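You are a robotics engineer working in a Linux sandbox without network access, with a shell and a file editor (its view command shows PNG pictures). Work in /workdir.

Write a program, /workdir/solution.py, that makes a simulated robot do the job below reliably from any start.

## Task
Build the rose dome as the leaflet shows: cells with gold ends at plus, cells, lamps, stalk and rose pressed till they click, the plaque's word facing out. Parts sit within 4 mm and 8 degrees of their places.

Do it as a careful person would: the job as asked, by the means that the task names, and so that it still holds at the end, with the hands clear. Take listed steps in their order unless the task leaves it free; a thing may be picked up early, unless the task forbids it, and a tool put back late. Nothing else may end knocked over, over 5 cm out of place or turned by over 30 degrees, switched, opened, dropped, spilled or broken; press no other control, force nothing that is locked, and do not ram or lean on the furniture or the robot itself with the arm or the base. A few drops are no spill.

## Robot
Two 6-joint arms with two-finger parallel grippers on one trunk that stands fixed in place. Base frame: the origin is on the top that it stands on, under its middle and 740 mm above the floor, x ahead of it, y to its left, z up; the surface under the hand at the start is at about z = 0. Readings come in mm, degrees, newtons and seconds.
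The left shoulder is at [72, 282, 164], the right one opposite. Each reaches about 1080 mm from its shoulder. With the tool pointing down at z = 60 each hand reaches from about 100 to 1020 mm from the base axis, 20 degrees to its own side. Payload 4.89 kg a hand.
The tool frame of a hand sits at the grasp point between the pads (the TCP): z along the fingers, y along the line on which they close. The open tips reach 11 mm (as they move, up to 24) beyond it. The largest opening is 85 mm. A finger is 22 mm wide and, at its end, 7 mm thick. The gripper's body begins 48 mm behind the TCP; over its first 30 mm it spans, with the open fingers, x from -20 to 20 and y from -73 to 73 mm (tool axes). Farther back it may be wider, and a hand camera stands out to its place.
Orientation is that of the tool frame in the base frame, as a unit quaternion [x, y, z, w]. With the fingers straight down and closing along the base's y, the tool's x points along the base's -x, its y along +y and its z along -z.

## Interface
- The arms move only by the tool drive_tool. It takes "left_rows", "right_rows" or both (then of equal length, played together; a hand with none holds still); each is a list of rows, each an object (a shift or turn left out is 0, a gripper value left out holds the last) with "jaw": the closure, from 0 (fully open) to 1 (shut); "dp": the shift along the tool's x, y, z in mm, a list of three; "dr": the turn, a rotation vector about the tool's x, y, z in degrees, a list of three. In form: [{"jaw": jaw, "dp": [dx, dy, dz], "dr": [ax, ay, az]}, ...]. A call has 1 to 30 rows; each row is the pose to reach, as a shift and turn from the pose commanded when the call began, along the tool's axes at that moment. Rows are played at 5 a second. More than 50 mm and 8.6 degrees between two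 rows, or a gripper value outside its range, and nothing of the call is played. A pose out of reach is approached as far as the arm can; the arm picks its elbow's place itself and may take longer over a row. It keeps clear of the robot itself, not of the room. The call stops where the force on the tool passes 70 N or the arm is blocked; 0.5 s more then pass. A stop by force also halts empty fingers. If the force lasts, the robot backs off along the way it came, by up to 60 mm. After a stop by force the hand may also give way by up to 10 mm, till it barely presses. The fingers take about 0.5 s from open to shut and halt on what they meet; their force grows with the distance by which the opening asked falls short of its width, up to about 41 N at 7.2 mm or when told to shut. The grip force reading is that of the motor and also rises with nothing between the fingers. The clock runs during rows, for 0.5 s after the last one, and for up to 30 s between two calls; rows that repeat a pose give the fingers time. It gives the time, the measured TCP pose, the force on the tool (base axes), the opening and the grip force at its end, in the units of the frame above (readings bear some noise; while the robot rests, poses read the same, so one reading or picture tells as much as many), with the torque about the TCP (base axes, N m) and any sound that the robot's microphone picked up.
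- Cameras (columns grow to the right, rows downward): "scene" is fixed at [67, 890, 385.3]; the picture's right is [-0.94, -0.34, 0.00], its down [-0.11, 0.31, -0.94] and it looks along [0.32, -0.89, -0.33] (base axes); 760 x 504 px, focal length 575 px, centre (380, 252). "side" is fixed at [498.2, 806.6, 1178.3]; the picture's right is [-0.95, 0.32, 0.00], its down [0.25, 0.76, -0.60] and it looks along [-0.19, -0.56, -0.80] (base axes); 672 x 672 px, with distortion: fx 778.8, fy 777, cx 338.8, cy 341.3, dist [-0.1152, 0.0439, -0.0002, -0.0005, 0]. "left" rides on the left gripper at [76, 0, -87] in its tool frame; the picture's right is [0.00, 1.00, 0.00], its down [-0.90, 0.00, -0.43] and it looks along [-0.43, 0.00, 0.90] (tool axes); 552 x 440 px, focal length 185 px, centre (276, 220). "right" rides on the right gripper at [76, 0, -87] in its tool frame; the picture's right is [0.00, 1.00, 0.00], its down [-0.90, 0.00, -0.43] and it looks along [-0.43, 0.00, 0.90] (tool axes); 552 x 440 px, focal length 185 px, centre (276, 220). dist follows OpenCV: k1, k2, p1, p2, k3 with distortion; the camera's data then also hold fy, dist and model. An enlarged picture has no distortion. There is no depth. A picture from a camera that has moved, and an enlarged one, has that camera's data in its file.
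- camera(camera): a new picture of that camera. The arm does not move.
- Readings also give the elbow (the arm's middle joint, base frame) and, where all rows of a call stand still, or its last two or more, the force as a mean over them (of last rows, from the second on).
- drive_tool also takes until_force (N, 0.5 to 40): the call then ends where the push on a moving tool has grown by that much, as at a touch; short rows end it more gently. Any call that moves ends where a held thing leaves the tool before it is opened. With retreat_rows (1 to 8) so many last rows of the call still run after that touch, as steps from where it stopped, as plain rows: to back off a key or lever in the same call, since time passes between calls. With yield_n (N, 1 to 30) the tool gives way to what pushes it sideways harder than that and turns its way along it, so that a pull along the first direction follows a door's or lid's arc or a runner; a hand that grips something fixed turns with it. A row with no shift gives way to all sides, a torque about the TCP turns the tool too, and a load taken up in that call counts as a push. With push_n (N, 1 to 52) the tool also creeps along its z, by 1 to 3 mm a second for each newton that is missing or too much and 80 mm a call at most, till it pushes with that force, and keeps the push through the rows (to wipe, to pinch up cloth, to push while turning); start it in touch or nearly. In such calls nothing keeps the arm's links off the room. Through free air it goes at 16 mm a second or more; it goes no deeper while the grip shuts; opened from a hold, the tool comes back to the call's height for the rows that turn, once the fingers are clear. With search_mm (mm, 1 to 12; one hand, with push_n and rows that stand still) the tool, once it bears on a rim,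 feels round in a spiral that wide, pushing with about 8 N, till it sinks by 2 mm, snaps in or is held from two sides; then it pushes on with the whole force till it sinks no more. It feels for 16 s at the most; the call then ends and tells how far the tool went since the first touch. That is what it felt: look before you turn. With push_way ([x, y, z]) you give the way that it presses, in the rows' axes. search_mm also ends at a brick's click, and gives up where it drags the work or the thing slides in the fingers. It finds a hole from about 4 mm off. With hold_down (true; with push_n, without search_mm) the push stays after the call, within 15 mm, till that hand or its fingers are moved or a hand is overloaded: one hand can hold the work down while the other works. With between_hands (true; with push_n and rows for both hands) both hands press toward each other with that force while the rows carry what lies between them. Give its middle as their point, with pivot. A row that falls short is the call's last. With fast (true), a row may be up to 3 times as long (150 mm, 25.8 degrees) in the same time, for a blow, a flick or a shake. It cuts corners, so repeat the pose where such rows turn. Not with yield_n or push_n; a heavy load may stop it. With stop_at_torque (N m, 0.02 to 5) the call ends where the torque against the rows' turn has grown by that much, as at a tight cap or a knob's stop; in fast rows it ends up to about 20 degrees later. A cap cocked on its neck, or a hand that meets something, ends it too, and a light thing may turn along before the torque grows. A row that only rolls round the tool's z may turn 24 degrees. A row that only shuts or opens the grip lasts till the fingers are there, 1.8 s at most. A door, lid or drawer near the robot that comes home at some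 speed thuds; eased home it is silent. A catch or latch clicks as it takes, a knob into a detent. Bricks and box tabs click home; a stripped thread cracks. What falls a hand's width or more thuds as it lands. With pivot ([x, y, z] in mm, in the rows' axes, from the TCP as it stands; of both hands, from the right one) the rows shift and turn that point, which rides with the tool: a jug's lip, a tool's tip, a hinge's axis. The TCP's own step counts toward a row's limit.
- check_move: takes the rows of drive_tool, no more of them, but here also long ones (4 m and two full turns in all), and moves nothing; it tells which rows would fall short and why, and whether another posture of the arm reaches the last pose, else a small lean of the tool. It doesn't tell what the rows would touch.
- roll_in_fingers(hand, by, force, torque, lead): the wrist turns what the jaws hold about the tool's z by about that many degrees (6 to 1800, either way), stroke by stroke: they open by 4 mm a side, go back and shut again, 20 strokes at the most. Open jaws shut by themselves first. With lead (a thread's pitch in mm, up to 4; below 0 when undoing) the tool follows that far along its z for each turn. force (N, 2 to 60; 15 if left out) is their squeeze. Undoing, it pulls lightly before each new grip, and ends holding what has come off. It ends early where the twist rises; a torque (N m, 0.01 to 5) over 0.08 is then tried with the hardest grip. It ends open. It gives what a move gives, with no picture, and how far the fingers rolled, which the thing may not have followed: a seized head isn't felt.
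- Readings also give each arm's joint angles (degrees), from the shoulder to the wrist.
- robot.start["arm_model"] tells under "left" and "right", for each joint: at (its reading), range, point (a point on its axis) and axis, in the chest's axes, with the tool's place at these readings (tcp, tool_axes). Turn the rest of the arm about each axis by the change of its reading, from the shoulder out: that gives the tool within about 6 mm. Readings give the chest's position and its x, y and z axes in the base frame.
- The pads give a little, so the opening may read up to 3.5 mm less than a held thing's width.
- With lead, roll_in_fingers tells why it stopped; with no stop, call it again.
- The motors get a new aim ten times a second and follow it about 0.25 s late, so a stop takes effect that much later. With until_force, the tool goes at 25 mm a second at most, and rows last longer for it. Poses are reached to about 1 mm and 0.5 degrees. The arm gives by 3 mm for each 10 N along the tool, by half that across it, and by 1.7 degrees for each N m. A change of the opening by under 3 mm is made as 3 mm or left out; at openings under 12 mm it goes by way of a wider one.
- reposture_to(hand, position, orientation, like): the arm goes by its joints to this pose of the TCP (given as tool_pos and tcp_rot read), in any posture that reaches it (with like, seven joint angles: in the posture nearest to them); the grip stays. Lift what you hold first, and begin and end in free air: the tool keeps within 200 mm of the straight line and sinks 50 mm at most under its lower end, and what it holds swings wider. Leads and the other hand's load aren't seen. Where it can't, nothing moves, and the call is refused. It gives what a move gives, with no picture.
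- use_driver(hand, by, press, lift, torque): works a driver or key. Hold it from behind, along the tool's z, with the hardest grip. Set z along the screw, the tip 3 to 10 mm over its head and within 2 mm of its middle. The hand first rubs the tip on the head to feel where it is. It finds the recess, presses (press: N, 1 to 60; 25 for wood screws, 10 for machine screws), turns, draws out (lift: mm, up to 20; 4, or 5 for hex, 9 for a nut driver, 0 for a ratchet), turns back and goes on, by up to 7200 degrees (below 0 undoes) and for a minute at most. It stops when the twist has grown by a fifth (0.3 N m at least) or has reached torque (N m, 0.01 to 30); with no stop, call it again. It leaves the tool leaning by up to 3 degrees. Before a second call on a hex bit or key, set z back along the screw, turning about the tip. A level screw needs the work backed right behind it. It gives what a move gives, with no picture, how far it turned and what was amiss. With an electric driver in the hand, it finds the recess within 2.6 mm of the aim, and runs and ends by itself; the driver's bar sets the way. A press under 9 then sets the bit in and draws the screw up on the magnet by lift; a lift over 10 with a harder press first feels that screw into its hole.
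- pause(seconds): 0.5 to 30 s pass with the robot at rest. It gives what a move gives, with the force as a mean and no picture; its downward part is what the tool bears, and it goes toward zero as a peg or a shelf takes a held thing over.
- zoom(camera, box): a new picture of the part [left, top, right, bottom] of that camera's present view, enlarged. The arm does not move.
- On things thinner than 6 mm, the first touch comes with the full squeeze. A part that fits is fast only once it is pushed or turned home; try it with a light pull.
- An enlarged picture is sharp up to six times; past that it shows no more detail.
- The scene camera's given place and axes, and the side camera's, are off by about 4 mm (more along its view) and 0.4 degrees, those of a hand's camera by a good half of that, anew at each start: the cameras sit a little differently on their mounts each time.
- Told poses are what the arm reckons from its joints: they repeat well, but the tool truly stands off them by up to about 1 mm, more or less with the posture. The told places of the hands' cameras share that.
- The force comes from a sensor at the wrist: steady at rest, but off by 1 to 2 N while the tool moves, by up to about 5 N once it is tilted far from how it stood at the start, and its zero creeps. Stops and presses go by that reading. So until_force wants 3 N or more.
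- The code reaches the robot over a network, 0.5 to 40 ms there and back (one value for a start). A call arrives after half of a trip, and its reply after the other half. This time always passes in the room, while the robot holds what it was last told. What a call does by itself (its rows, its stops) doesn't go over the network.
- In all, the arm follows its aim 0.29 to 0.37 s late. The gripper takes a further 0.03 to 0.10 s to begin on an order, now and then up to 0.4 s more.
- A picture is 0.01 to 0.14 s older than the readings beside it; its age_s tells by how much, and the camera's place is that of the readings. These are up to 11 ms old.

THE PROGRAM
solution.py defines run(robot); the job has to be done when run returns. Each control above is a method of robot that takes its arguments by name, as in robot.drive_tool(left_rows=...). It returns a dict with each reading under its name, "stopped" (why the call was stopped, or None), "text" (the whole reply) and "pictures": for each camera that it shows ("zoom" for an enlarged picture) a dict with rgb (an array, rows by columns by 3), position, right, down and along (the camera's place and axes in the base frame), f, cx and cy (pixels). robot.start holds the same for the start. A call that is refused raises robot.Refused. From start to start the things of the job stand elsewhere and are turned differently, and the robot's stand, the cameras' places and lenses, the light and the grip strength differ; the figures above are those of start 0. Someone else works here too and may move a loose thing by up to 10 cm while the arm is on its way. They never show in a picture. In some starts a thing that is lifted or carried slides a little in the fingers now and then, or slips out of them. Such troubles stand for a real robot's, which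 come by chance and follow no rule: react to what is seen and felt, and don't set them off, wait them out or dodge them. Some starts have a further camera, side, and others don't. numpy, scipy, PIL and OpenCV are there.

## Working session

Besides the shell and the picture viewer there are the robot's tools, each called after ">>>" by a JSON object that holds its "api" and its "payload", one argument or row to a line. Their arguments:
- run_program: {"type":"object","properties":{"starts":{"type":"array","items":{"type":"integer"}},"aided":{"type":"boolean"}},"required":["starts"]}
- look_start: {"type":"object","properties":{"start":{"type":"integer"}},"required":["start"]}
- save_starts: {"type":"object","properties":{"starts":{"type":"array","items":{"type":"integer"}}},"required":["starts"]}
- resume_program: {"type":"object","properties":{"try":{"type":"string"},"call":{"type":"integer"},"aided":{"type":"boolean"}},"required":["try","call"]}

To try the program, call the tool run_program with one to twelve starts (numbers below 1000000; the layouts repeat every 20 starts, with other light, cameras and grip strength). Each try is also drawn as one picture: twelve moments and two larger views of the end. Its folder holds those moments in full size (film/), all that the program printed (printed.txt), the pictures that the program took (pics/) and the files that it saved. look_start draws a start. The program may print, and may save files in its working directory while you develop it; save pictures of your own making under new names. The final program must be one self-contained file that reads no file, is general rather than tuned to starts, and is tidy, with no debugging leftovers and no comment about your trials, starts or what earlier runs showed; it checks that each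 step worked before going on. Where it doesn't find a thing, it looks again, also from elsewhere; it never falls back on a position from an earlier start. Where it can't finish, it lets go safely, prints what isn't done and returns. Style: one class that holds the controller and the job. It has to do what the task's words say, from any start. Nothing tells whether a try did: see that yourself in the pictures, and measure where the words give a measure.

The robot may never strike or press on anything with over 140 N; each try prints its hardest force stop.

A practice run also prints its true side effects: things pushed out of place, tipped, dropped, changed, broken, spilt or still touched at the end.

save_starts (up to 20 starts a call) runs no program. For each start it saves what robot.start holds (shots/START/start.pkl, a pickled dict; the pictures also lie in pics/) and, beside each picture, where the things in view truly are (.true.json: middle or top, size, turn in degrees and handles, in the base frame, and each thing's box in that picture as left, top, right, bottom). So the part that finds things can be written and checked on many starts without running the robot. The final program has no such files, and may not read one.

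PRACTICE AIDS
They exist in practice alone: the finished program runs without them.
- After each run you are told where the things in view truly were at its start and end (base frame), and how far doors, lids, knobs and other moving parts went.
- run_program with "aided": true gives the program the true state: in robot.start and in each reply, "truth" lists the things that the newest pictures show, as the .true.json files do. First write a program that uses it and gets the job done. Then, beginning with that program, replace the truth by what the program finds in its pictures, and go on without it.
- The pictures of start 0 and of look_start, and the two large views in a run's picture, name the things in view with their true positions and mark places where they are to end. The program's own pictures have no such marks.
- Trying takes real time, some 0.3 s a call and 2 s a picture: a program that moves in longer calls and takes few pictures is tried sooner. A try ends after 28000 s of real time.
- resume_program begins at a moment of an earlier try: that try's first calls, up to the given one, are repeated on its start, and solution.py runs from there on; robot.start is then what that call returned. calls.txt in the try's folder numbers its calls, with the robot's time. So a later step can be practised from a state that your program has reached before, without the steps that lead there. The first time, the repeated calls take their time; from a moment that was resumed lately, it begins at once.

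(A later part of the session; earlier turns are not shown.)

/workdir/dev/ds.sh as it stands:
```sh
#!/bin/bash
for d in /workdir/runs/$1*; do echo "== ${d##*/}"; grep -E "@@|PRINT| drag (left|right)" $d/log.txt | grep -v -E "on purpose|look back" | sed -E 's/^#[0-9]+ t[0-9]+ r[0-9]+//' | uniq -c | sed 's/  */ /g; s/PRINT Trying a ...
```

>>> {"api": "run_program", "payload": {
  "starts": [205,225,206,226,214,234,219,244],
  "aided": true
}}

```text
start 205: the program ran to its end; ended at 447 s after 323 calls; force stops 0; side effects: none; picture: runs/053_start205/film.png
truly, at the start (base frame, mm): dome base middle [326.0, -58.0, 15.0], turned 113.0 degrees; moss deck middle [414.0, 320.0, 17.0], turned -6.0 degrees; rose leaf collar middle [285.0, -365.0, 17.0], turned -90.0 degrees; brass plaque middle [205.0, -370.0, 22.0], turned -90.0 degrees; clear dome middle [450.0, -379.0, 88.0], turned 6.0 degrees; battery cell middle [208.0, 281.0, 15.0], turned -92.0 degrees; battery cell middle [204.0, 191.0, 15.0], turned -92.0 degrees; lamp plug middle [398.0, 151.0, 15.0], turned -47.0 degrees; lamp plug middle [245.0, 333.0, 15.0], turned 66.0 degrees; rose stalk middle [285.0, -255.0, 48.0], turned -90.0 degrees; velvet rose head middle [103.0, -229.0, 27.0], turned 83.0 degrees; rose dome leaflet middle [585.0, -45.0, 133.0], turned -90.0 degrees; rose dome parts board middle [314.0, 232.0, 10.0], turned -92.0 degrees; rose dome trimmings board middle [310.0, -330.0, 11.0], turned -90.0 degrees
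truly, at the end (base frame, mm): dome base middle [326.0, -58.0, 15.0], turned 113.0 degrees; moss deck middle [414.0, 320.0, 17.0], turned -6.0 degrees; rose leaf collar middle [285.0, -365.0, 17.0], turned -90.0 degrees; brass plaque middle [331.0, -296.0, 9.0], turned -108.0 degrees; clear dome middle [450.0, -378.0, 88.0], turned 6.0 degrees; battery cell middle [208.0, 281.0, 15.0], turned -92.0 degrees; battery cell middle [204.0, 191.0, 15.0], turned -92.0 degrees; lamp plug middle [398.0, 151.0, 15.0], turned -47.0 degrees; lamp plug middle [245.0, 333.0, 15.0], turned 66.0 degrees; rose stalk middle [285.0, -255.0, 48.0], turned -90.0 degrees; velvet rose head middle [103.0, -229.0, 27.0], turned 83.0 degrees

start 225: the program ran to its end; ended at 239 s after 168 calls; force stops 0; side effects: none; picture: runs/053_start225/film.png
truly, at the start (base frame, mm): dome base middle [326.0, -58.0, 15.0], turned 113.0 degrees; moss deck middle [414.0, 320.0, 17.0], turned -6.0 degrees; rose leaf collar middle [285.0, -365.0, 17.0], turned -90.0 degrees; brass plaque middle [205.0, -370.0, 22.0], turned -90.0 degrees; clear dome middle [450.0, -379.0, 88.0], turned 6.0 degrees; battery cell middle [208.0, 281.0, 15.0], turned -92.0 degrees; battery cell middle [204.0, 191.0, 15.0], turned -92.0 degrees; lamp plug middle [398.0, 151.0, 15.0], turned -47.0 degrees; lamp plug middle [245.0, 333.0, 15.0], turned 66.0 degrees; rose stalk middle [285.0, -255.0, 48.0], turned -90.0 degrees; velvet rose head middle [103.0, -229.0, 27.0], turned 83.0 degrees; rose dome leaflet middle [585.0, -45.0, 133.0], turned -90.0 degrees; rose dome trimmings board middle [310.0, -330.0, 11.0], turned -90.0 degrees; rose dome parts board middle [314.0, 232.0, 10.0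], turned -92.0 degrees
truly, at the end (base frame, mm): dome base middle [326.0, -58.0, 15.0], turned 113.0 degrees; moss deck middle [414.0, 320.0, 17.0], turned -6.0 degrees; rose leaf collar middle [285.0, -365.0, 17.0], turned -90.0 degrees; brass plaque middle [394.0, -29.0, 20.0], turned 113.0 degrees; clear dome middle [450.0, -379.0, 88.0], turned 6.0 degrees; battery cell middle [208.0, 281.0, 15.0], turned -92.0 degrees; battery cell middle [204.0, 191.0, 15.0], turned -92.0 degrees; lamp plug middle [398.0, 151.0, 15.0], turned -47.0 degrees; lamp plug middle [245.0, 333.0, 15.0], turned 66.0 degrees; rose stalk middle [285.0, -255.0, 48.0], turned -90.0 degrees; velvet rose head middle [103.0, -229.0, 27.0], turned 83.0 degrees

start 206: the program ran to its end; ended at 272 s after 206 calls; force stops 0; side effects: none; picture: runs/053_start206/film.png
truly, at the start (base frame, mm): dome base middle [290.0, -11.0, 15.0], turned 8.0 degrees; moss deck middle [396.0, 337.0, 17.0], turned -108.0 degrees; rose leaf collar middle [257.0, -466.0, 10.0], turned 164.0 degrees; brass plaque middle [214.0, -368.0, 22.0], turned -91.0 degrees; clear dome middle [445.0, -375.0, 88.0], turned 159.0 degrees; battery cell middle [210.0, 296.0, 15.0], turned -93.0 degrees; battery cell middle [205.0, 206.0, 15.0], turned -93.0 degrees; lamp plug middle [267.0, 144.0, 15.0], turned 51.0 degrees; lamp plug middle [287.0, 344.0, 15.0], turned 102.0 degrees; rose stalk middle [296.0, -255.0, 48.0], turned -91.0 degrees; velvet rose head middle [134.0, -238.0, 27.0], turned -105.0 degrees; rose dome leaflet middle [591.0, -42.0, 133.0], turned -89.0 degrees; rose dome parts board middle [316.0, 246.0, 10.0], turned -93.0 degrees
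truly, at the end (base frame, mm): dome base middle [290.0, -10.0, 15.0], turned 8.0 degrees; moss deck middle [396.0, 337.0, 17.0], turned -108.0 degrees; rose leaf collar middle [257.0, -466.0, 10.0], turned 164.0 degrees; brass plaque middle [300.0, -81.0, 20.0], turned 8.0 degrees; clear dome middle [445.0, -375.0, 88.0], turned 159.0 degrees; battery cell middle [210.0, 296.0, 15.0], turned -93.0 degrees; battery cell middle [205.0, 206.0, 15.0], turned -93.0 degrees; lamp plug middle [267.0, 144.0, 15.0], turned 51.0 degrees; lamp plug middle [287.0, 344.0, 15.0], turned 102.0 degrees; rose stalk middle [296.0, -255.0, 48.0], turned -91.0 degrees; velvet rose head middle [134.0, -238.0, 27.0], turned -105.0 degrees

start 226: the program ran to its end; ended at 229 s after 164 calls; force stops 0; side effects: none; picture: runs/053_start226/film.png
truly, at the start (base frame, mm): dome base middle [290.0, -11.0, 15.0], turned 8.0 degrees; moss deck middle [396.0, 337.0, 17.0], turned -108.0 degrees; rose leaf collar middle [257.0, -466.0, 10.0], turned 164.0 degrees; brass plaque middle [214.0, -368.0, 22.0], turned -91.0 degrees; clear dome middle [445.0, -375.0, 88.0], turned 159.0 degrees; battery cell middle [210.0, 296.0, 15.0], turned -93.0 degrees; battery cell middle [205.0, 206.0, 15.0], turned -93.0 degrees; lamp plug middle [267.0, 144.0, 15.0], turned 51.0 degrees; lamp plug middle [287.0, 344.0, 15.0], turned 102.0 degrees; rose stalk middle [296.0, -255.0, 48.0], turned -91.0 degrees; velvet rose head middle [134.0, -238.0, 27.0], turned -105.0 degrees; rose dome leaflet middle [591.0, -42.0, 133.0], turned -89.0 degrees; rose dome parts board middle [316.0, 246.0, 10.0], turned -93.0 degrees
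truly, at the end (base frame, mm): dome base middle [290.0, -10.0, 15.0], turned 8.0 degrees; moss deck middle [396.0, 337.0, 17.0], turned -108.0 degrees; rose leaf collar middle [257.0, -466.0, 10.0], turned 164.0 degrees; brass plaque middle [301.0, -83.0, 20.0], turned 8.0 degrees; clear dome middle [445.0, -375.0, 88.0], turned 159.0 degrees; battery cell middle [210.0, 296.0, 15.0], turned -93.0 degrees; battery cell middle [205.0, 206.0, 15.0], turned -93.0 degrees; lamp plug middle [267.0, 144.0, 15.0], turned 51.0 degrees; lamp plug middle [287.0, 344.0, 15.0], turned 102.0 degrees; rose stalk middle [296.0, -255.0, 48.0], turned -91.0 degrees; velvet rose head middle [134.0, -238.0, 27.0], turned -105.0 degrees

start 214: the program ran to its end; ended at 498 s after 360 calls; force stops 1, the hardest at 70 N; side effects: none; picture: runs/053_start214/film.png
truly, at the start (base frame, mm): dome base middle [334.0, -32.0, 15.0], turned -170.0 degrees; moss deck middle [462.0, 362.0, 17.0], turned 54.0 degrees; rose leaf collar middle [388.0, -238.0, 17.0], turned -16.0 degrees; brass plaque middle [182.0, -312.0, 22.0], turned -94.0 degrees; clear dome middle [430.0, -374.0, 86.0], turned 75.0 degrees; battery cell middle [205.0, 367.0, 15.0], turned -91.0 degrees; battery cell middle [203.0, 277.0, 15.0], turned -91.0 degrees; lamp plug middle [234.0, 207.0, 15.0], turned 4.0 degrees; lamp plug middle [242.0, 388.0, 15.0], turned 134.0 degrees; rose stalk middle [270.0, -203.0, 48.0], turned -94.0 degrees; velvet rose head middle [188.0, -154.0, 35.0], turned 142.0 degrees; rose dome leaflet middle [591.0, 8.0, 133.0], turned -90.0 degrees; rose dome trimmings board middle [290.0, -279.0, 11.0], turned -94.0 degrees; rose dome parts board middle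 [313.0, 319.0, 10.0], turned -91.0 degrees
truly, at the end (base frame, mm): dome base middle [334.0, -32.0, 15.0], turned -170.0 degrees; moss deck middle [462.0, 362.0, 17.0], turned 54.0 degrees; rose leaf collar middle [388.0, -238.0, 17.0], turned -16.0 degrees; brass plaque middle [337.0, -305.0, 9.0], turned 150.0 degrees; clear dome middle [430.0, -374.0, 86.0], turned 75.0 degrees; battery cell middle [205.0, 367.0, 15.0], turned -91.0 degrees; battery cell middle [203.0, 277.0, 15.0], turned -91.0 degrees; lamp plug middle [234.0, 207.0, 15.0], turned 4.0 degrees; lamp plug middle [242.0, 388.0, 15.0], turned 134.0 degrees; rose stalk middle [270.0, -203.0, 48.0], turned -94.0 degrees; velvet rose head middle [188.0, -154.0, 35.0], turned 142.0 degrees

start 234: the program ran to its end; ended at 241 s after 172 calls; force stops 0; side effects: none; picture: runs/053_start234/film.png
truly, at the start (base frame, mm): dome base middle [334.0, -33.0, 15.0], turned -170.0 degrees; moss deck middle [462.0, 362.0, 17.0], turned 53.0 degrees; rose leaf collar middle [388.0, -238.0, 17.0], turned -16.0 degrees; brass plaque middle [182.0, -312.0, 22.0], turned -94.0 degrees; clear dome middle [430.0, -374.0, 86.0], turned 75.0 degrees; battery cell middle [205.0, 367.0, 15.0], turned -92.0 degrees; battery cell middle [203.0, 277.0, 15.0], turned -92.0 degrees; lamp plug middle [235.0, 207.0, 15.0], turned 4.0 degrees; lamp plug middle [242.0, 387.0, 15.0], turned 134.0 degrees; rose stalk middle [270.0, -203.0, 48.0], turned -94.0 degrees; velvet rose head middle [188.0, -154.0, 35.0], turned 142.0 degrees; rose dome leaflet middle [591.0, 8.0, 133.0], turned -90.0 degrees; rose dome trimmings board middle [290.0, -279.0, 11.0], turned -94.0 degrees
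truly, at the end (base frame, mm): dome base middle [334.0, -33.0, 15.0], turned -171.0 degrees; moss deck middle [462.0, 362.0, 17.0], turned 53.0 degrees; rose leaf collar middle [388.0, -238.0, 17.0], turned -16.0 degrees; brass plaque middle [323.0, 38.0, 20.0], turned -171.0 degrees; clear dome middle [430.0, -374.0, 86.0], turned 75.0 degrees; battery cell middle [205.0, 367.0, 15.0], turned -92.0 degrees; battery cell middle [203.0, 277.0, 15.0], turned -92.0 degrees; lamp plug middle [235.0, 207.0, 15.0], turned 4.0 degrees; lamp plug middle [242.0, 387.0, 15.0], turned 134.0 degrees; rose stalk middle [270.0, -203.0, 48.0], turned -94.0 degrees; velvet rose head middle [188.0, -154.0, 35.0], turned 142.0 degrees

start 219: the program ran to its end; ended at 609 s after 427 calls; force stops 0; side effects: none; picture: runs/053_start219/film.png
truly, at the start (base frame, mm): dome base middle [208.0, 3.0, 15.0], turned -126.0 degrees; moss deck middle [413.0, 333.0, 17.0], turned 92.0 degrees; rose leaf collar middle [271.0, -340.0, 17.0], turned 63.0 degrees; brass plaque middle [211.0, -366.0, 22.0], turned -87.0 degrees; clear dome middle [399.0, -399.0, 88.0], turned -88.0 degrees; battery cell middle [187.0, 299.0, 15.0], turned -87.0 degrees; battery cell middle [192.0, 209.0, 15.0], turned -87.0 degrees; lamp plug middle [353.0, 178.0, 15.0], turned -40.0 degrees; lamp plug middle [234.0, 250.0, 15.0], turned -12.0 degrees; rose stalk middle [286.0, -247.0, 48.0], turned -87.0 degrees; velvet rose head middle [176.0, -221.0, 35.0], turned 67.0 degrees; rose dome leaflet middle [585.0, -45.0, 133.0], turned -90.0 degrees; rose dome trimmings board middle [314.0, -321.0, 11.0], turned -87.0 degrees; rose dome parts board middle [298.0, 260.0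, 10.0], turned -87.0 degrees
truly, at the end (base frame, mm): dome base middle [208.0, 3.0, 15.0], turned -126.0 degrees; moss deck middle [413.0, 333.0, 17.0], turned 92.0 degrees; rose leaf collar middle [271.0, -340.0, 17.0], turned 63.0 degrees; brass plaque middle [380.0, -256.0, 9.0], turned 0.0 degrees; clear dome middle [399.0, -399.0, 88.0], turned -88.0 degrees; battery cell middle [187.0, 299.0, 15.0], turned -87.0 degrees; battery cell middle [192.0, 209.0, 15.0], turned -87.0 degrees; lamp plug middle [353.0, 178.0, 15.0], turned -40.0 degrees; lamp plug middle [234.0, 250.0, 15.0], turned -12.0 degrees; rose stalk middle [286.0, -247.0, 48.0], turned -87.0 degrees; velvet rose head middle [176.0, -221.0, 35.0], turned 67.0 degrees

start 244: the program ran to its end; ended at 467 s after 327 calls; force stops 0; side effects: none; picture: runs/053_start244/film.png
truly, at the start (base frame, mm): dome base middle [255.0, 84.0, 15.0], turned -84.0 degrees; moss deck middle [401.0, 447.0, 17.0], turned 27.0 degrees; rose leaf collar middle [292.0, -349.0, 15.0], turned 113.0 degrees; brass plaque middle [221.0, -262.0, 22.0], turned -92.0 degrees; clear dome middle [423.0, -248.0, 88.0], turned 176.0 degrees; battery cell middle [251.0, 385.0, 15.0], turned -90.0 degrees; battery cell middle [251.0, 295.0, 15.0], turned -90.0 degrees; lamp plug middle [282.0, 400.0, 15.0], turned -117.0 degrees; lamp plug middle [512.0, 279.0, 15.0], turned -121.0 degrees; rose stalk middle [305.0, -149.0, 48.0], turned -92.0 degrees; velvet rose head middle [221.0, -182.0, 35.0], turned -40.0 degrees; rose dome leaflet middle [630.0, 33.0, 133.0], turned -90.0 degrees; rose dome trimmings board middle [328.0, -225.0, 11.0], turned -92.0 degrees
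truly, at the end (base frame, mm): dome base middle [234.0, 96.0, 15.0], turned -41.0 degrees; moss deck middle [401.0, 447.0, 17.0], turned 27.0 degrees; rose leaf collar middle [292.0, -350.0, 15.0], turned 113.0 degrees; brass plaque middle [187.0, 40.0, 20.0], turned -41.0 degrees; clear dome middle [423.0, -248.0, 88.0], turned 176.0 degrees; battery cell middle [251.0, 385.0, 15.0], turned -90.0 degrees; battery cell middle [251.0, 295.0, 15.0], turned -90.0 degrees; lamp plug middle [282.0, 400.0, 15.0], turned -117.0 degrees; lamp plug middle [512.0, 279.0, 15.0], turned -121.0 degrees; rose stalk middle [305.0, -149.0, 48.0], turned -92.0 degrees; velvet rose head middle [221.0, -182.0, 35.0], turned -40.0 degrees
```

```bash
cd /workdir; dev/ds.sh 053; grep -h "@@ END" runs/053*/log.txt
```

```text
== 053_start205
 1 the right hand was SLIP
 8 drag right plaque
 1 @@ FAILED the plaque could not be fitted
 1 @@ left plaque ['[-221.2 74.7 9. ] r233 tilt 90']
 1 @@ END [-221.2 74.7 9. ] tilt 90 dyaw 139.16
 1 PRINT Not fitted: cell, cell, deck, lamp, lamp, stalk, collar, rose, plaque, dome
 clean
== 053_start206
 1 @@ END [ -0.6 -85.6 19.9] tilt 5 dyaw -0.46
 1 PRINT Not fitted: cell, cell, deck, lamp, lamp, stalk, collar, rose, dome
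1 clean
== 053_start214
 1 @@ DROP carry plaque ['[88. 60.2 1. ] r107 tilt 90']
 1 drag right plaque
 1 the right hand was stopped: stopped in row 2 (right hand): the force on the tool passed its limit at 70 N (the
 1 @@ FAILED the plaque could not be fitted
 1 @@ left plaque ['[ 43.7 255.6 9. ] r259 tilt 90']
 1 @@ END [ 43.7 255.6 9. ] tilt 90 dyaw -39.83
 1 PRINT Not fitted: cell, cell, deck, lamp, lamp, stalk, collar, rose, plaque, dome
 clean
== 053_start219
 1 @@ DROP carry plaque ['[ 88.5 112.5 1. ] r143 tilt 90']
 1 the plaque is not where it seemed to be
 1 @@ FAILED the plaque could not be fitted
 1 @@ left plaque ['[109.6 278.1 9. ] r299 tilt 90']
 1 @@ END [109.6 278.1 9. ] tilt 90 dyaw 125.79
 1 PRINT Not fitted: cell, cell, deck, lamp, lamp, stalk, collar, rose, plaque, dome
 clean
== 053_start225
 1 @@ END [ 1.2 -87.1 19.7] tilt 3 dyaw 0.26
 1 PRINT Not fitted: cell, cell, deck, lamp, lamp, stalk, collar, rose, dome
1 clean
== 053_start226
 1 @@ END [ 0.1 -86.6 20. ] tilt 3 dyaw -0.44
 1 PRINT Not fitted: cell, cell, deck, lamp, lamp, stalk, collar, rose, dome
1 clean
== 053_start234
 1 @@ END [ -0.5 -84.8 20. ] tilt 4 dyaw -0.5
 1 PRINT Not fitted: cell, cell, deck, lamp, lamp, stalk, collar, rose, dome
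1 clean
== 053_start244
 1 @@ DROP overhead plaque ['[ -1.5 -87.6 20. ] r88 tilt 7']
 1 the plaque does not go into its place
 1 @@ ok plaque
 1 @@ END [ 0.9 -86. 19.6] tilt 2 dyaw -0.64
 1 PRINT Not fitted: cell, cell, deck, lamp, lamp, stalk, collar, rose, dome
 clean
  @@ END [-221.2   74.7    9. ] tilt 90 dyaw 139.16
  @@ END [ -0.6 -85.6  19.9] tilt 5 dyaw -0.46
  @@ END [ 43.7 255.6   9. ] tilt 90 dyaw -39.83
  @@ END [109.6 278.1   9. ] tilt 90 dyaw 125.79
  @@ END [  1.2 -87.1  19.7] tilt 3 dyaw 0.26
  @@ END [  0.1 -86.6  20. ] tilt 3 dyaw -0.44
  @@ END [ -0.5 -84.8  20. ] tilt 4 dyaw -0.5
  @@ END [  0.9 -86.   19.6] tilt 2 dyaw -0.64
```

```bash
cd /workdir; for s in 205 214 219; do echo "=== $s"; grep -v -E "^    (#|check)|^  -> [a-z]+\[|update_things" runs/053_start$s/log.txt | awk '/DROP/{f=1} f' | grep -v -E "refit_base|  !! fetch|PRINT" | cut -c1-165 | head -48; done
```

```text
=== 205
=== 214
  @@ DROP carry plaque ['[88.  60.2  1. ] r107 tilt 90']
  !! insert let fall on purpose: plaque
#80 t115 r94 recover plaque
#82 t122 r96 fetch plaque
#98 t137 r109 search_base plaque
  #107 search_base plaque sup 0.0 moved [ 0. -0.  0.] [-0. -0.  0.] [321.9  38.4  23. ] err [ 61.9 158.4  22. ] tilt 2.5/90 dyaw 91.9
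  #116 examine plaque sup 0.95 moved [ -8.1 -11.9   0.5] [-1.4  0.1 -4. ] [ 260.9 -119.3    1.1] err [0.9 0.7 0.1] tilt 89.2/90 dyaw -0.5
  #116 examine plaque sup 0.95 moved [-0.  0. -0.] [ 0.  0. -0.] [ 260.9 -119.3    1. ] err [0.9 0.7 0. ] tilt 89.2/90 dyaw -0.5
#116 t159 r123 fetch plaque
  #131 examine plaque sup 0.97 moved [ 1.2 -6.4  0.2] [-2.1  1.5 -0.7] [ 260.9 -119.3    1.2] err [0.9 0.7 0.2] tilt 89.3/90 dyaw -0.5
  #131 examine plaque sup 0.97 moved [-0. -0.  0.] [-0.  0.  0.] [ 260.9 -119.3    1.2] err [0.9 0.7 0.2] tilt 89.3/90 dyaw -0.5
  #134 read_word plaque sup 0.96 moved [-0.1 -0.7  0.2] [-0.1  0.1 -0. ] [ 261.  -119.2    1.9] err [1.  0.8 0.9] tilt 89.3/90 dyaw 179.4
  #134 read_word plaque sup 0.95 moved [-0.  0.  0.] [ 0.  0. -0.] [ 260.9 -119.3    1.2] err [0.9 0.7 0.2] tilt 89.2/90 dyaw 179.5
#134 t180 r140 drag right plaque
#141 t194 r151 fetch plaque
  #156 examine plaque sup 0.79 moved [ 1.7 -5.7 -1.5] [-2.1  0.4 -4.4] [232.5 -88.1   0.9] err [ 0.5  0.9 -0.1] tilt 89.3/90 dyaw -0.4
  #156 examine plaque sup 0.87 moved [ 0.  0. -0.] [ 0. -0.  0.] [232.7 -88.1   0.9] err [ 0.7  0.9 -0.1] tilt 90.9/90 dyaw 179.7
  #159 read_word plaque sup 0.95 moved [ 0.1 -0.9  0.4] [-0.1  0.1 -0. ] [232.3 -88.    1.7] err [0.3 1.  0.7] tilt 91.0/90 dyaw -0.4
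  #159 read_word plaque sup 0.85 moved [ 0.  -0.   0.1] [ 0.2 -0.  -0.1] [232.7 -88.1   0.9] err [ 0.7  0.9 -0.1] tilt 90.6/90 dyaw -0.2
#160 t215 r167 pick right plaque plaque
  #163 pick plaque sup 0.91 moved [0.2 1.1 0. ] [-0. -0.  0.] [232.7 -88.3   2. ] err [0.7 0.7 1. ] tilt 90.9/90 dyaw 179.7
#167 t228 r176 set_down right 
#172 t238 r189 let_go right 
#175 t244 r194 fetch plaque
  #187 examine plaque sup 0.96 moved [-0.   2.2 -0.8] [-1.8  0.2  3.1] [ 339.1 -294.7    9.2] err [0.1 0.3 0.2] tilt 88.7/90 dyaw 0.0
  #187 examine plaque sup 0.97 moved [0. 0. 0.] [ 0. -0.  0.] [ 339.2 -294.9    8.9] err [ 0.2  0.1 -0.1] tilt 89.5/90 dyaw 179.8
  #190 read_word plaque sup 0.95 moved [-0.1 -0.6 -0. ] [-0.1 -0.   0. ] [ 339.3 -294.9    9.5] err [0.3 0.1 0.5] tilt 89.6/90 dyaw -0.1
  #190 read_word plaque sup 0.95 moved [-0.  0. -0.] [ 0.  -0.   0.1] [ 339.2 -294.9    8.9] err [ 0.2  0.1 -0.1] tilt 89.5/90 dyaw -0.1
#191 t261 r209 pick right plaque plaque
  #194 pick plaque sup 0.96 moved [-0.3  0.9 -0.4] [-0.   0.2 -0. ] [ 339.  -294.5    9.9] err [-0.   0.5  0.9] tilt 89.5/90 dyaw -180.0
#198 t274 r219 set_down right 
#203 t281 r229 let_go right 
#206 t286 r233 fetch plaque
  #218 examine plaque sup 0.92 moved [-0.4  1.6 -0.8] [-3.3  0.6  4.7] [ 340.8 -294.6    9.5] err [0.8 0.4 0.5] tilt 87.5/90 dyaw -0.0
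  #218 examine plaque sup 0.97 moved [-0.  0. -0.] [ 0.  0. -0.] [ 340.9 -294.9    9.1] err [0.9 0.1 0.1] tilt 89.8/90 dyaw 179.7
  #221 read_word plaque sup 0.95 moved [-0.1 -0.6  0.1] [-0.1 -0.   0. ] [ 340.9 -295.     9.7] err [0.9 0.  0.7] tilt 89.8/90 dyaw -0.2
  #221 read_word plaque sup 0.93 moved [-0.  0.  0.] [-0.  -0.   0.1] [ 340.9 -294.9    9.1] err [0.9 0.1 0.1] tilt 89.8/90 dyaw -0.2
#222 t304 r247 pick right plaque plaque
  #225 pick plaque sup 0.97 moved [-0.2  0.8 -0.5] [-0.   0.2 -0. ] [ 340.7 -294.4    9.9] err [0.7 0.6 0.9] tilt 89.7/90 dyaw 179.9
  !! pick the right hand was stopped: stopped in row 2 (right hand): the force on the tool passed its limit at 70 N (the readings are from after the stop); the comma
#228 t313 r253 recover plaque
#230 t316 r255 fetch plaque
  #242 examine plaque sup 0.95 moved [ 0.1  1.6 -1.4] [-2.   0.3  5.3] [ 341.3 -294.8    9.3] err [0.3 0.2 0.3] tilt 88.9/90 dyaw 0.4
  #242 examine plaque sup 0.97 moved [ 0. -0.  0.] [-0. -0.  0.] [ 341.4 -295.     8.9] err [ 0.4 -0.  -0.1] tilt 89.6/90 dyaw -179.7
  #245 read_word plaque sup 0.96 moved [ 0.2 -0.8  0.1] [-0.1 -0.   0. ] [ 341.2 -295.1    9.7] err [ 0.2 -0.1  0.7] tilt 89.7/90 dyaw 0.3
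  #245 read_word plaque sup 0.95 moved [ 0.1 -0.1  0. ] [-0.2 -0.  -0. ] [ 341.4 -295.1    9. ] err [ 0.4 -0.1 -0. ] tilt 89.8/90 dyaw 0.3
#246 t334 r269 pick right plaque plaque
  #249 pick plaque sup 0.98 moved [-0.1  0.1 -0.1] [ 0.4 -0.1  0. ] [ 341.3 -294.9    8.9] err [ 0.3  0.1 -0.1] tilt 90.0/90 dyaw -179.8
=== 219
  @@ DROP carry plaque ['[ 88.5 112.5   1. ] r143 tilt 90']
  !! insert let fall on purpose: plaque
#79 t114 r88 recover plaque
#81 t121 r90 fetch plaque
#97 t136 r104 search_base plaque
  #108 search_base plaque sup 0.01 moved [-0.2  1.9 -1.4] [-0.8  1.1  1.8] [150.9  44.2  21.5] err [-107.1  186.2   20.5] tilt 3.5/90 dyaw -18.0
#123 t166 r128 search_base plaque
  #134 search_base plaque sup 0.0 moved [ 0.3  0.2 -0. ] [ 0.  -0.   0.3] [149.3  45.1  23. ] err [-108.7  187.1   22. ] tilt 2.5/90 dyaw -19.5
  #146 examine plaque sup 0.89 moved [ 0.5 -7.3 -1. ] [-1.6 -1.2  2.4] [ 257.3 -141.6    1. ] err [-0.7  0.4  0. ] tilt 89.5/90 dyaw -179.6
  #146 examine plaque sup 0.9 moved [ 0.  0. -0.] [-0. -0. -0.] [ 257.3 -141.7    1. ] err [-0.7  0.3 -0. ] tilt 89.5/90 dyaw -179.6
#146 t200 r148 fetch plaque
#160 t212 r160 search_base plaque
  #169 search_base plaque sup 0.01 moved [-0.2  1.7 -1.2] [-0.7  1.   1.6] [150.6  44.4  21.7] err [-107.4  186.4   20.7] tilt 3.3/90 dyaw -18.3
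  #181 examine plaque sup 0.02 moved [-1.1 -1.8 -0.6] [ 0.8  4.2 -7.4] [291.9 -72.4 102.7] err [ 33.9  69.6 101.7] tilt 88.8/90 dyaw 3.4
#181 t242 r177 recover plaque
#183 t245 r179 fetch plaque
  #198 examine plaque sup 0.85 moved [ 0.2 -7.2 -1.3] [-1.5 -0.8  2.5] [ 257.4 -141.5    1.3] err [-0.6  0.5  0.3] tilt 89.7/90 dyaw -179.5
  #198 examine plaque sup 0.86 moved [-0.  0. -0.] [0. 0. 0.] [ 257.3 -141.5    1.4] err [-0.7  0.5  0.4] tilt 89.7/90 dyaw -179.5
  #201 read_word plaque sup 0.97 moved [-0.5 -0.7  0.2] [-0.1  0.1  0. ] [ 257.6 -141.1    2.1] err [-0.4  0.9  1.1] tilt 89.8/90 dyaw 0.4
  #201 read_word plaque sup 0.85 moved [-0.2  0.3  0.2] [0.1 0.  0. ] [ 257.6 -141.4    1.1] err [-0.4  0.6  0.1] tilt 89.6/90 dyaw 0.4
#202 t264 r196 pick right plaque plaque
  #205 pick plaque sup 0.62 moved [0.  0.4 0.4] [ 0.  0. -0.] [ 257.7 -141.6    1.8] err [-0.3  0.4  0.8] tilt 89.7/90 dyaw -179.5
#209 t277 r205 set_down right 
#214 t289 r223 let_go right 
#217 t294 r228 fetch plaque
  #232 examine plaque sup 0.89 moved [-0.5  0.   0.2] [0.2 0.7 6.8] [ 375.3 -259.9    8.7] err [ 0.3  0.1 -0.3] tilt 89.7/90 dyaw -179.1
  #232 examine plaque sup 0.94 moved [ 0.  -0.1  0. ] [-0.1  0.  -0.1] [ 375.1 -259.6    9.5] err [0.1 0.4 0.5] tilt 91.2/90 dyaw 0.6
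  #235 read_word plaque sup 0.99 moved [ 0.1 -0.7 -0.1] [-0.1  0.1 -0. ] [ 375.2 -259.5   10.2] err [0.2 0.5 1.2] tilt 91.2/90 dyaw -179.4
  #235 read_word plaque sup 0.94 moved [ 0.1 -0.3 -0. ] [-0.7 -0.   0.1] [ 375.1 -259.6    9.7] err [0.1 0.4 0.7] tilt 91.8/90 dyaw -179.4
#236 t315 r244 pick right plaque plaque
  #239 pick plaque sup 0.86 moved [-0.2  0.7 -0.6] [-0.   0.2  0. ] [ 375.7 -259.5   10.3] err [0.7 0.5 1.3] tilt 91.2/90 dyaw 0.9
#243 t327 r254 set_down right 
#248 t340 r274 let_go right 
#251 t345 r279 fetch plaque
  #266 examine plaque sup 0.95 moved [-0.3  1.4 -0.3] [-2.4 -0.6  2.5] [ 379.9 -256.     9.5] err [-0.1  1.   0.5] tilt 89.6/90 dyaw -179.5
  #266 examine plaque sup 0.94 moved [-0.  0. -0.] [ 0. -0. -0.] [ 379.9 -256.     9.5] err [-0.1  1.   0.5] tilt 89.6/90 dyaw -179.5
  #269 read_word plaque sup 0.98 moved [-0.1 -0.5  0. ] [-0. -0. -0.] [ 379.8 -255.9   10. ] err [-0.2  1.1  1. ] tilt 89.7/90 dyaw 0.5
  #269 read_word plaque sup 0.94 moved [-0.  -0.1  0. ] [-0.1  0.  -0. ] [ 379.9 -255.9    9.6] err [-0.1  1.1  0.6] tilt 89.7/90 dyaw 0.5
#270 t366 r296 pick right plaque plaque
  #273 pick plaque sup 0.97 moved [0.5 0.2 0.4] [0. 0. 0.] [ 379.4 -255.5    9.7] err [-0.6  1.5  0.7] tilt 89.6/90 dyaw -179.5
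#277 t379 r307 set_down right 
#282 t393 r331 let_go right 
#285 t398 r335 fetch plaque
  #300 examine plaque sup 0.88 moved [-0.4  0.1  0.6] [0.5 0.1 6.3] [ 374.2 -259.7    8.8] err [ 0.2  0.3 -0.2] tilt 89.8/90 dyaw -180.0
  #300 examine plaque sup 0.93 moved [ 0.  -0.1  0. ] [-0.1 -0.  -0. ] [ 374.  -259.5    9.3] err [0.  0.5 0.3] tilt 90.1/90 dyaw -0.1
  #303 read_word plaque sup 0.98 moved [ 0.2 -0.7 -0.2] [-0.1 -0.1 -0. ] [ 374.3 -259.3   10. ] err [0.3 0.7 1. ] tilt 90.2/90 dyaw 180.0
  #303 read_word plaque sup 0.94 moved [ 0.1 -0.3 -0.1] [-0.7 -0.  -0. ] [ 374.1 -259.4    9.5] err [0.1 0.6 0.5] tilt 90.8/90 dyaw 179.9
#304 t419 r352 pick right plaque plaque
```

```bash
cd /workdir; s=244; grep -v -E "^    (check)|^  -> [a-z]+\[|update_things" runs/053_start$s/log.txt | awk '/DROP/{f=1} f' | grep -v -E "  !! fetch|PRINT" | awk '/^    #/{c++; if(c%6!=1) next} {print}' | cut -c1-150 | head -75
```

```text
  @@ DROP overhead plaque ['[ -1.5 -87.6  20. ] r88 tilt 7']
  !! insert let fall on purpose: plaque
#86 t131 r102 recover plaque
#88 t138 r104 fetch plaque
#96 t146 r111 search_base plaque
  #105 search_base plaque sup 0.81 moved [-0.6 -1.3 -2.6] [ 6.6 -0.1  0.3] [181.2  76.   20.4] err [-0.8 -1.   0.4] tilt 4.1/7 dyaw 0.4
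  #114 examine plaque sup 0.7 moved [-0.1  1.9 -0.4] [ 3.2  0.5 -0.6] [182.4  76.2  20.1] err [ 0.4 -0.8  0.1] tilt 7.4/7 dyaw -0.1
  #114 examine plaque sup 0.72 moved [0. 0. 0.] [0.2 0.1 0.1] [182.5  76.2  20.1] err [ 0.5 -0.8  0.1] tilt 7.3/7 dyaw 180.0
  #118 read_word plaque sup 0.75 moved [ 0.1 -1.  -1.1] [ 0.2 -0.1  0. ] [181.5  76.1  18.8] err [-0.5 -0.9 -1.2] tilt 7.5/7 dyaw -0.0
  #118 read_word plaque sup 0.64 moved [ 0.1 -0.  -1.1] [ 2.  -0.1  0.2] [182.1  76.1  19. ] err [ 0.1 -0.9 -1. ] tilt 9.3/7 dyaw 0.2
#118 t176 r130 direct_grasp left plaque  
  -> price 2.6 open 14 tilt 22 az -80
#120 t176 r131 pick left plaque plaque
    #122 l [172.9  51.1  92. ] F [ 0.2 -1.4 -1. ] w 13.6 0.1  
  #123 pick plaque sup 0.79 moved [ 0.2  1.3 -0. ] [-0.1  0.   0.2] [183.4  76.   19.2] err [ 1.4 -1.  -0.8] tilt 9.3/7 dyaw 0.3
#127 t189 r140 insert left 
  #131 refit_base base sup 0.14 moved [-0.5 -1.6 -0.1] [-0.  -0.  -0.3] [254.2  83.8  14.9] err [ 10.2  -5.2 -64.1] tilt 0.0/29 dyaw 1.8
    #133 l [340.3 270.2 449.1] F [-0.3 -1.3 -5.3] w 3.6 31.8  
  #141 refit_base base sup 0.09 moved [-2.2  2.5  0. ] [-0.  -0.  -0.1] [258.1  85.9  15. ] err [ 21.1 -24.1 -53. ] tilt 0.0/51 dyaw 2.0
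  #151 refit_base base sup 0.92 moved [-0.5  0.1  0.4] [ 0.  -0.  -0.1] [233.8  95.8  15.4] err [-0.2 -0.2  0.4] tilt 0.0/0 dyaw 0.2
  #154 refit_base base sup 0.92 moved [-0.1  0.3  0.4] [ 0.  -0.   0.1] [233.9  96.1  15.4] err [-0.1  0.1  0.4] tilt 0.0/0 dyaw 0.3
  #155 check_grip plaque sup 0.95 moved [-0.1  0.1  0.1] [ 0.3 -0.7  0.1] [187.6  40.5  49.6] err [-2.4  2.5  3.6] tilt 3.0/19 dyaw -0.6
    #157 l [193.9  36.8  67.6] F [-0.4 -1.2  0.6] w 2.0 30.3  
    #163 l [193.3  37.3  61.7] F [ 0.1 -0.5 -1.1] w 2.0 30.0  TOUCH
    #169 l [193.9  36.6  61.8] F [-0.7  0.2 -1.6] w 2.0 30.0  TOUCH
    #175 l [194.3  37.1  61.3] F [-0.5 -0.9  0.5] w 2.0 30.4  TOUCH
    #181 l [195.3  36.6  61.2] F [-0.2 -0.3  0.3] w 2.0 30.1  TOUCH
  taps plaque 14 [0.  0.1 9.6] False
  #187 refit_base base sup 0.91 moved [-0.1 -1.   0.2] [0. 0. 0.] [233.2  95.4  15.2] err [ 0.2 -0.6  0.2] tilt 0.0/0 dyaw 0.3
  #188 check_grip plaque sup 0.92 moved [ 0.2 -0.3  0.5] [ 0.3 -0.6  0. ] [187.7  41.4  44.7] err [-2.3  1.4  3.7] tilt 2.9/16 dyaw -0.5
    #189 l [193.4  34.5  76. ] F [ 0.  -0.5 -0.3] w 2.0 30.5  
  #192 refit_base base sup 0.9 moved [-0.   0.2  0.3] [ 0. -0. -0.] [233.3  95.6  15.3] err [ 0.3 -0.4  0.3] tilt 0.0/0 dyaw 0.3
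  #193 check_grip plaque sup 0.99 moved [0.1 0.2 0.2] [ 0.1 -0.6  0.1] [185.7  39.6  53.8] err [-2.3  1.6  2.8] tilt 2.9/15 dyaw -0.6
  #197 refit_base base sup 0.89 moved [ 0.2 -0.   0.2] [ 0.  -0.   0.1] [233.4  95.4  15.2] err [ 0.4 -0.6  0.2] tilt 0.0/0 dyaw 0.4
  !! insert the plaque does not go into its place
#197 t268 r240 recover plaque
#198 t271 r242 set_down left 
  -> price 2.5 open 14 tilt 20 az -92
  #204 check_grip plaque sup 0.92 moved [-0.1 -0.1  0.2] [-0.1 -0.5 -0.2] [ 221.2 -263.1   51.8] err [0.2 1.9 2.8] tilt 0.8/14 dyaw -0.1
    #206 l [ 220.9 -272.1   61.5] F [-0.2 -2.1 -0.5] w 2.0 30.8  TOUCH
    #218 l [ 221.6 -272.9   60.8] F [-0.5 -1.5 -0.9] w 2.0 30.2  TOUCH
    #230 l [ 219.4 -271.7   67.2] F [-0.1 -1.2 -1.5] w 2.0 30.2  TOUCH
  taps plaque 14 [0.6 0.3 4.6] True
#234 t331 r327 let_go left 
#239 t340 r334 fetch plaque
#248 t350 r342 search_base plaque
  #259 search_base plaque sup 0.03 moved [ 0.1  1.5 -0.9] [-0.6 -0.   0.3] [187.7  42.   22.2] err [-34.3 306.    0.2] tilt 3.1/0 dyaw 51.6
  #274 examine plaque sup 0.84 moved [ 0.4 -0.2 -0. ] [ 0.2 -0.8  0.2] [ 221.6 -264.1   22.3] err [-0.4 -0.1  0.3] tilt 0.2/0 dyaw -179.4
  #274 examine plaque sup 0.84 moved [ 0.  0. -0.] [-0. -0.  0.] [ 221.6 -264.1   22.3] err [-0.4 -0.1  0.3] tilt 0.2/0 dyaw -179.4
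#274 t391 r367 fetch plaque
  #291 examine plaque sup 0.91 moved [ 1.1  0.1 -0.2] [-0.1 -1.4  0.1] [ 221.6 -264.3   22. ] err [-0.4 -0.3  0. ] tilt 0.4/0 dyaw -179.5
  #291 examine plaque sup 0.9 moved [0. 0. 0.] [ 0.  0. -0.] [ 221.6 -264.3   22. ] err [-0.4 -0.3  0. ] tilt 0.4/0 dyaw -179.5
  #296 read_word plaque sup 0.98 moved [-0.2  0.4 -0.3] [0.  0.2 0.2] [ 222.  -264.1   21.7] err [ 0.  -0.1 -0.3] tilt 0.4/0 dyaw 0.7
  #296 read_word plaque sup 0.9 moved [-0.1  0.   0.1] [ 0.  0. -0.] [ 221.6 -264.1   22.1] err [-0.4 -0.1  0.1] tilt 0.4/0 dyaw 0.5
#296 t425 r391 direct_grasp right plaque  
  -> price 3.0 open 14 tilt 20 az 88
#298 t425 r391 pick right plaque plaque
    #300 r [ 221.6 -240.5   96.4] F [-1.2 -0.3  0. ] w 14.0 0.1  
  #301 pick plaque sup 0.76 moved [ 0.  -0.   0.2] [0. 0. 0.] [ 221.6 -264.2   22.2] err [-0.4 -0.2  0.2] tilt 0.4/0 dyaw 0.5
#305 t439 r401 insert right 
  #309 refit_base base sup 0.93 moved [-0.4 -0.4  0.3] [0.  0.  0.2] [232.9  95.4  15.3] err [-0.1 -0.6  0.3] tilt 0.0/0 dyaw 0.5
    #311 r [181.4  47.   81.9] F [-0.9  0.1  0.2] w 2.0 30.5  
  #312 refit_base base sup 0.93 moved [ 0.2 -0.2  0.2] [ 0.  0. -0.] [233.   95.1  15.2] err [-0.  -0.9  0.2] tilt 0.0/0 dyaw 0.5
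  #313 check_grip plaque sup 0.94 moved [-0.3  0.2  0.1] [ 0.  -1.8  0.1] [186.4  40.5  50.1] err [-0.6 -0.5  0.1] tilt 3.1/3 dyaw 0.1
  taps plaque 1 [0.3 0.6 0.7] True
  went_in plaque touch 0.77 end [0.5 0.6 0.8] F 0.0  True
#317 t453 r417 leave right
#318 t454 r418 let_go right 14
    #319 r [181.5  48.4  52.6] F [-3.7 -2.4  0.5] w 2.0 30.5  
#321 t460 r423 secure plaque
  #322 refit_base base sup 0.91 moved [-0.3  0.7  0.4] [0.  0.  0.1] [233.2  95.8  15.4] err [-0.8 -0.2  0.4] tilt 0.0/0 dyaw 0.6
  #323 in_place plaque sup 0.95 moved [ 1.1 -0.   0. ] [ 5.6 -0.5 -0. ] [186.5  39.4  20.4] err [-0.5 -0.6  0.4] tilt 3.1/2 dyaw 0.6
  @@ ok plaque
  @@ END [  0.9 -86.   19.6] tilt 2 dyaw -0.64
  FINAL ['cell', 'cell', 'deck', 'lamp', 'lamp', 'stalk', 'collar', 'rose', 'dome']
```

```bash
cd /workdir; s=214; grep -A14 "^#222 " runs/053_start$s/log.txt | cut -c1-170; s=205; grep -v -E "^    (check)|^  -> [a-z]+\[|update_things" runs/053_start$s/log.txt | awk '/pick right/{f=1} f' | cut -c1-150 | head -50
```

```text
#222 t304 r247 pick right plaque plaque
    #224 r [ 341.9 -255.1   65.3] F [-1.  -0.8 -1.3] w 62.3 0.2  
  #225 pick plaque sup 0.97 moved [-0.2  0.8 -0.5] [-0.   0.2 -0. ] [ 340.7 -294.4    9.9] err [0.7 0.6 0.9] tilt 89.7/90 dyaw 179.9
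    #226 r [ 341.3 -270.3   44.7] F [-0.7 -0.5 -1.4] w 62.3 0.0  
    #227 r [ 341.3 -280.7   29.8] F [-0.9 -0.9 -1.6] w 62.3 0.0  
    #228 r [ 341.8 -279.9   32. ] F [-1.6 -0.4 -0.8] w 49.9 26.7  stopped in row 2 (right hand): the force on the tool passed its limit at 70 N (the readings are from aft
  !! pick the right hand was stopped: stopped in row 2 (right hand): the force on the tool passed its limit at 70 N (the readings are from after the stop); the commanded 
  !! fetch the right hand was stopped: stopped in row 2 (right hand): the force on the tool passed its limit at 70 N (the readings are from after the stop); the commanded
  PRINT Trying again: the right hand was stopped: stopped in row 2 (right hand): the force on the tool passed its limit at 70 N (the
#228 t313 r253 recover plaque
#230 t316 r255 fetch plaque
#236 t321 r259 update_things right 
  -> dome[ 437 -378  157]0.60 deck[462 363  13]0.94 rose[ 185 -151   36]0.92 collar[ 389 -237   13]0.90 cell[203 284  13]0.85 cell[205 374  12]0.78 stalk[ 271 -202   44]0
  #242 examine plaque sup 0.95 moved [ 0.1  1.6 -1.4] [-2.   0.3  5.3] [ 341.3 -294.8    9.3] err [0.3 0.2 0.3] tilt 88.9/90 dyaw 0.4
  #242 examine plaque sup 0.97 moved [ 0. -0.  0.] [-0. -0.  0.] [ 341.4 -295.     8.9] err [ 0.4 -0.  -0.1] tilt 89.6/90 dyaw -179.7
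#68 t97 r73 pick right plaque plaque
    #70 r [ 214.6 -343.1   98.5] F [-0.1  0.4  1. ] w 14.3 0.0  
    #71 r [ 206.2 -330.    90.2] F [-0.2  1.   1.4] w 14.3 0.0  
  #72 pick plaque sup 0.87 moved [ 0.1 -0.4  0.1] [ 0.  -0.  -0.1] [ 204.5 -370.2   22.1] err [-0.5 -0.2  0.1] tilt 0.6/0 dyaw -0.1
    #73 r [ 204.5 -345.5   68.2] F [-0.5  0.2  1.4] w 14.3 0.1  
    #74 r [ 205.4 -356.    53.4] F [-0.9  0.1  0.4] w 14.3 0.0  
    #75 r [ 205.3 -355.9   53.4] F [-1.2  0.1  0.4] w 1.9 21.6  
    #76 r [ 205.1 -355.8   93.5] F [-0.6  0.2  0.1] w 1.9 21.3  
#76 t116 r85 insert right 
    #79 r [ 298.4 -268.2  133.8] F [-0.3  0.   0.7] w 0.0 22.3  stopped in row 12 (right hand): the held thing left the tool; the commanded pose is no
  !! insert the right hand was stopped: stopped in row 12 (right hand): the held thing left the tool; the commanded pose is now the measured one
  !! fetch the right hand was stopped: stopped in row 12 (right hand): the held thing left the tool; the commanded pose is now the measured one
  PRINT Trying again: the right hand was stopped: stopped in row 12 (right hand): the held thing left the tool; the commanded pose i
#79 t119 r88 recover plaque
#81 t123 r90 fetch plaque
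#97 t137 r105 search_base plaque
  #108 search_base plaque sup 0.0 moved [ 0.2 -0.2 -0. ] [0.  0.  0.3] [392.8 -29.7  23. ] err [ 62.8 268.3  14. ] tilt 2.5/90 dyaw -139.9
  #117 examine plaque sup 0.92 moved [0.3 0.5 0.5] [2.  0.9 0.4] [ 329.6 -297.8    9. ] err [-0.4  0.2  0. ] tilt 89.6/90 dyaw 179.5
  #117 examine plaque sup 0.92 moved [ 0.  0. -0.] [-0.  0. -0.] [ 329.6 -297.8    9. ] err [-0.4  0.2  0. ] tilt 89.5/90 dyaw 179.5
#117 t162 r121 fetch plaque
  #132 examine plaque sup 0.89 moved [ 0.5  0.6 -0.1] [2.1 1.  0.4] [ 329.5 -297.9    9.1] err [-0.5  0.1  0.1] tilt 89.3/90 dyaw 179.5
  #132 examine plaque sup 0.92 moved [0. 0. 0.] [ 0.  0. -0.] [ 329.7 -297.9    9.1] err [-0.3  0.1  0.1] tilt 90.6/90 dyaw -0.4
  #135 read_word plaque sup 0.97 moved [ 0.  -0.6  0.1] [-0.1 -0.  -0. ] [ 329.6 -297.9    9.7] err [-0.4  0.1  0.7] tilt 90.7/90 dyaw 179.6
  #135 read_word plaque sup 0.92 moved [-0.  -0.1  0.1] [-0. -0. -0.] [ 329.6 -297.9    9.2] err [-0.4  0.1  0.2] tilt 90.6/90 dyaw 179.6
#135 t182 r137 direct_grasp right plaque  
#135 t182 r137 direct_grasp left plaque  
#135 t182 r137 direct_grasp right plaque  7
#135 t182 r137 direct_grasp left plaque  7
#135 t182 r138 drag right plaque
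    #138 r [ 334.1 -298.7   59.7] F [0.3 0.2 0.4] w 0.0 20.9  
    #139 r [ 335.  -299.1   33.4] F [-0.2 -0.6  0.7] w 0.0 18.2  TOUCH
    #140 r [ 335.  -299.1   33.3] F [-0.8 -0.4  3.2] w 0.0 18.8  
    #141 r [ 344.1 -265.2   31.4] F [-0.1  0.8  0.5] w 0.0 20.9  TOUCH
    #142 r [ 344.1 -265.8   72.3] F [-0.5  0.3 -0.1] w 0.0 20.8  
#142 t197 r150 fetch plaque
  #157 examine plaque sup 0.89 moved [0.5 0.8 0.1] [ 2.5 -0.1  0.5] [ 329.7 -297.5    8.9] err [-0.3 -0.5 -0.1] tilt 89.3/90 dyaw 179.6
  #157 examine plaque sup 0.92 moved [0. 0. 0.] [ 0. -0. -0.] [ 329.8 -297.6    9. ] err [-0.2 -0.6 -0. ] tilt 90.4/90 dyaw -0.3
  #160 read_word plaque sup 0.94 moved [-0.  -0.8  0. ] [-0.1 -0.  -0. ] [ 329.7 -297.6    9.7] err [-0.3 -0.6  0.7] tilt 90.5/90 dyaw 179.7
  #160 read_word plaque sup 0.91 moved [-0.  -0.1  0. ] [-0.1 -0.  -0. ] [ 329.8 -297.6    9.1] err [-0.2 -0.6  0.1] tilt 90.5/90 dyaw 179.7
#160 t218 r167 direct_grasp right plaque  
#160 t218 r167 direct_grasp left plaque  
#160 t218 r167 direct_grasp right plaque  7
#160 t218 r167 direct_grasp left plaque  7
#160 t218 r168 drag right plaque
    #163 r [ 334.4 -298.3   59.6] F [-1.1  0.   0.2] w 0.0 20.7  
    #164 r [ 335.1 -299.4   33.5] F [0.  0.3 1.2] w 0.0 18.3  TOUCH
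    #165 r [ 335.1 -299.4   33.4] F [-0.7  0.3  3.8] w 0.0 17.8  
    #166 r [ 341.4 -255.4   31.5] F [-0.6 -0.4  0.1] w 0.0 20.8  
    #167 r [ 341.2 -254.8   71.5] F [-0.3 -0.1  0. ] w 0.0 21.0  
#167 t233 r179 fetch plaque
```

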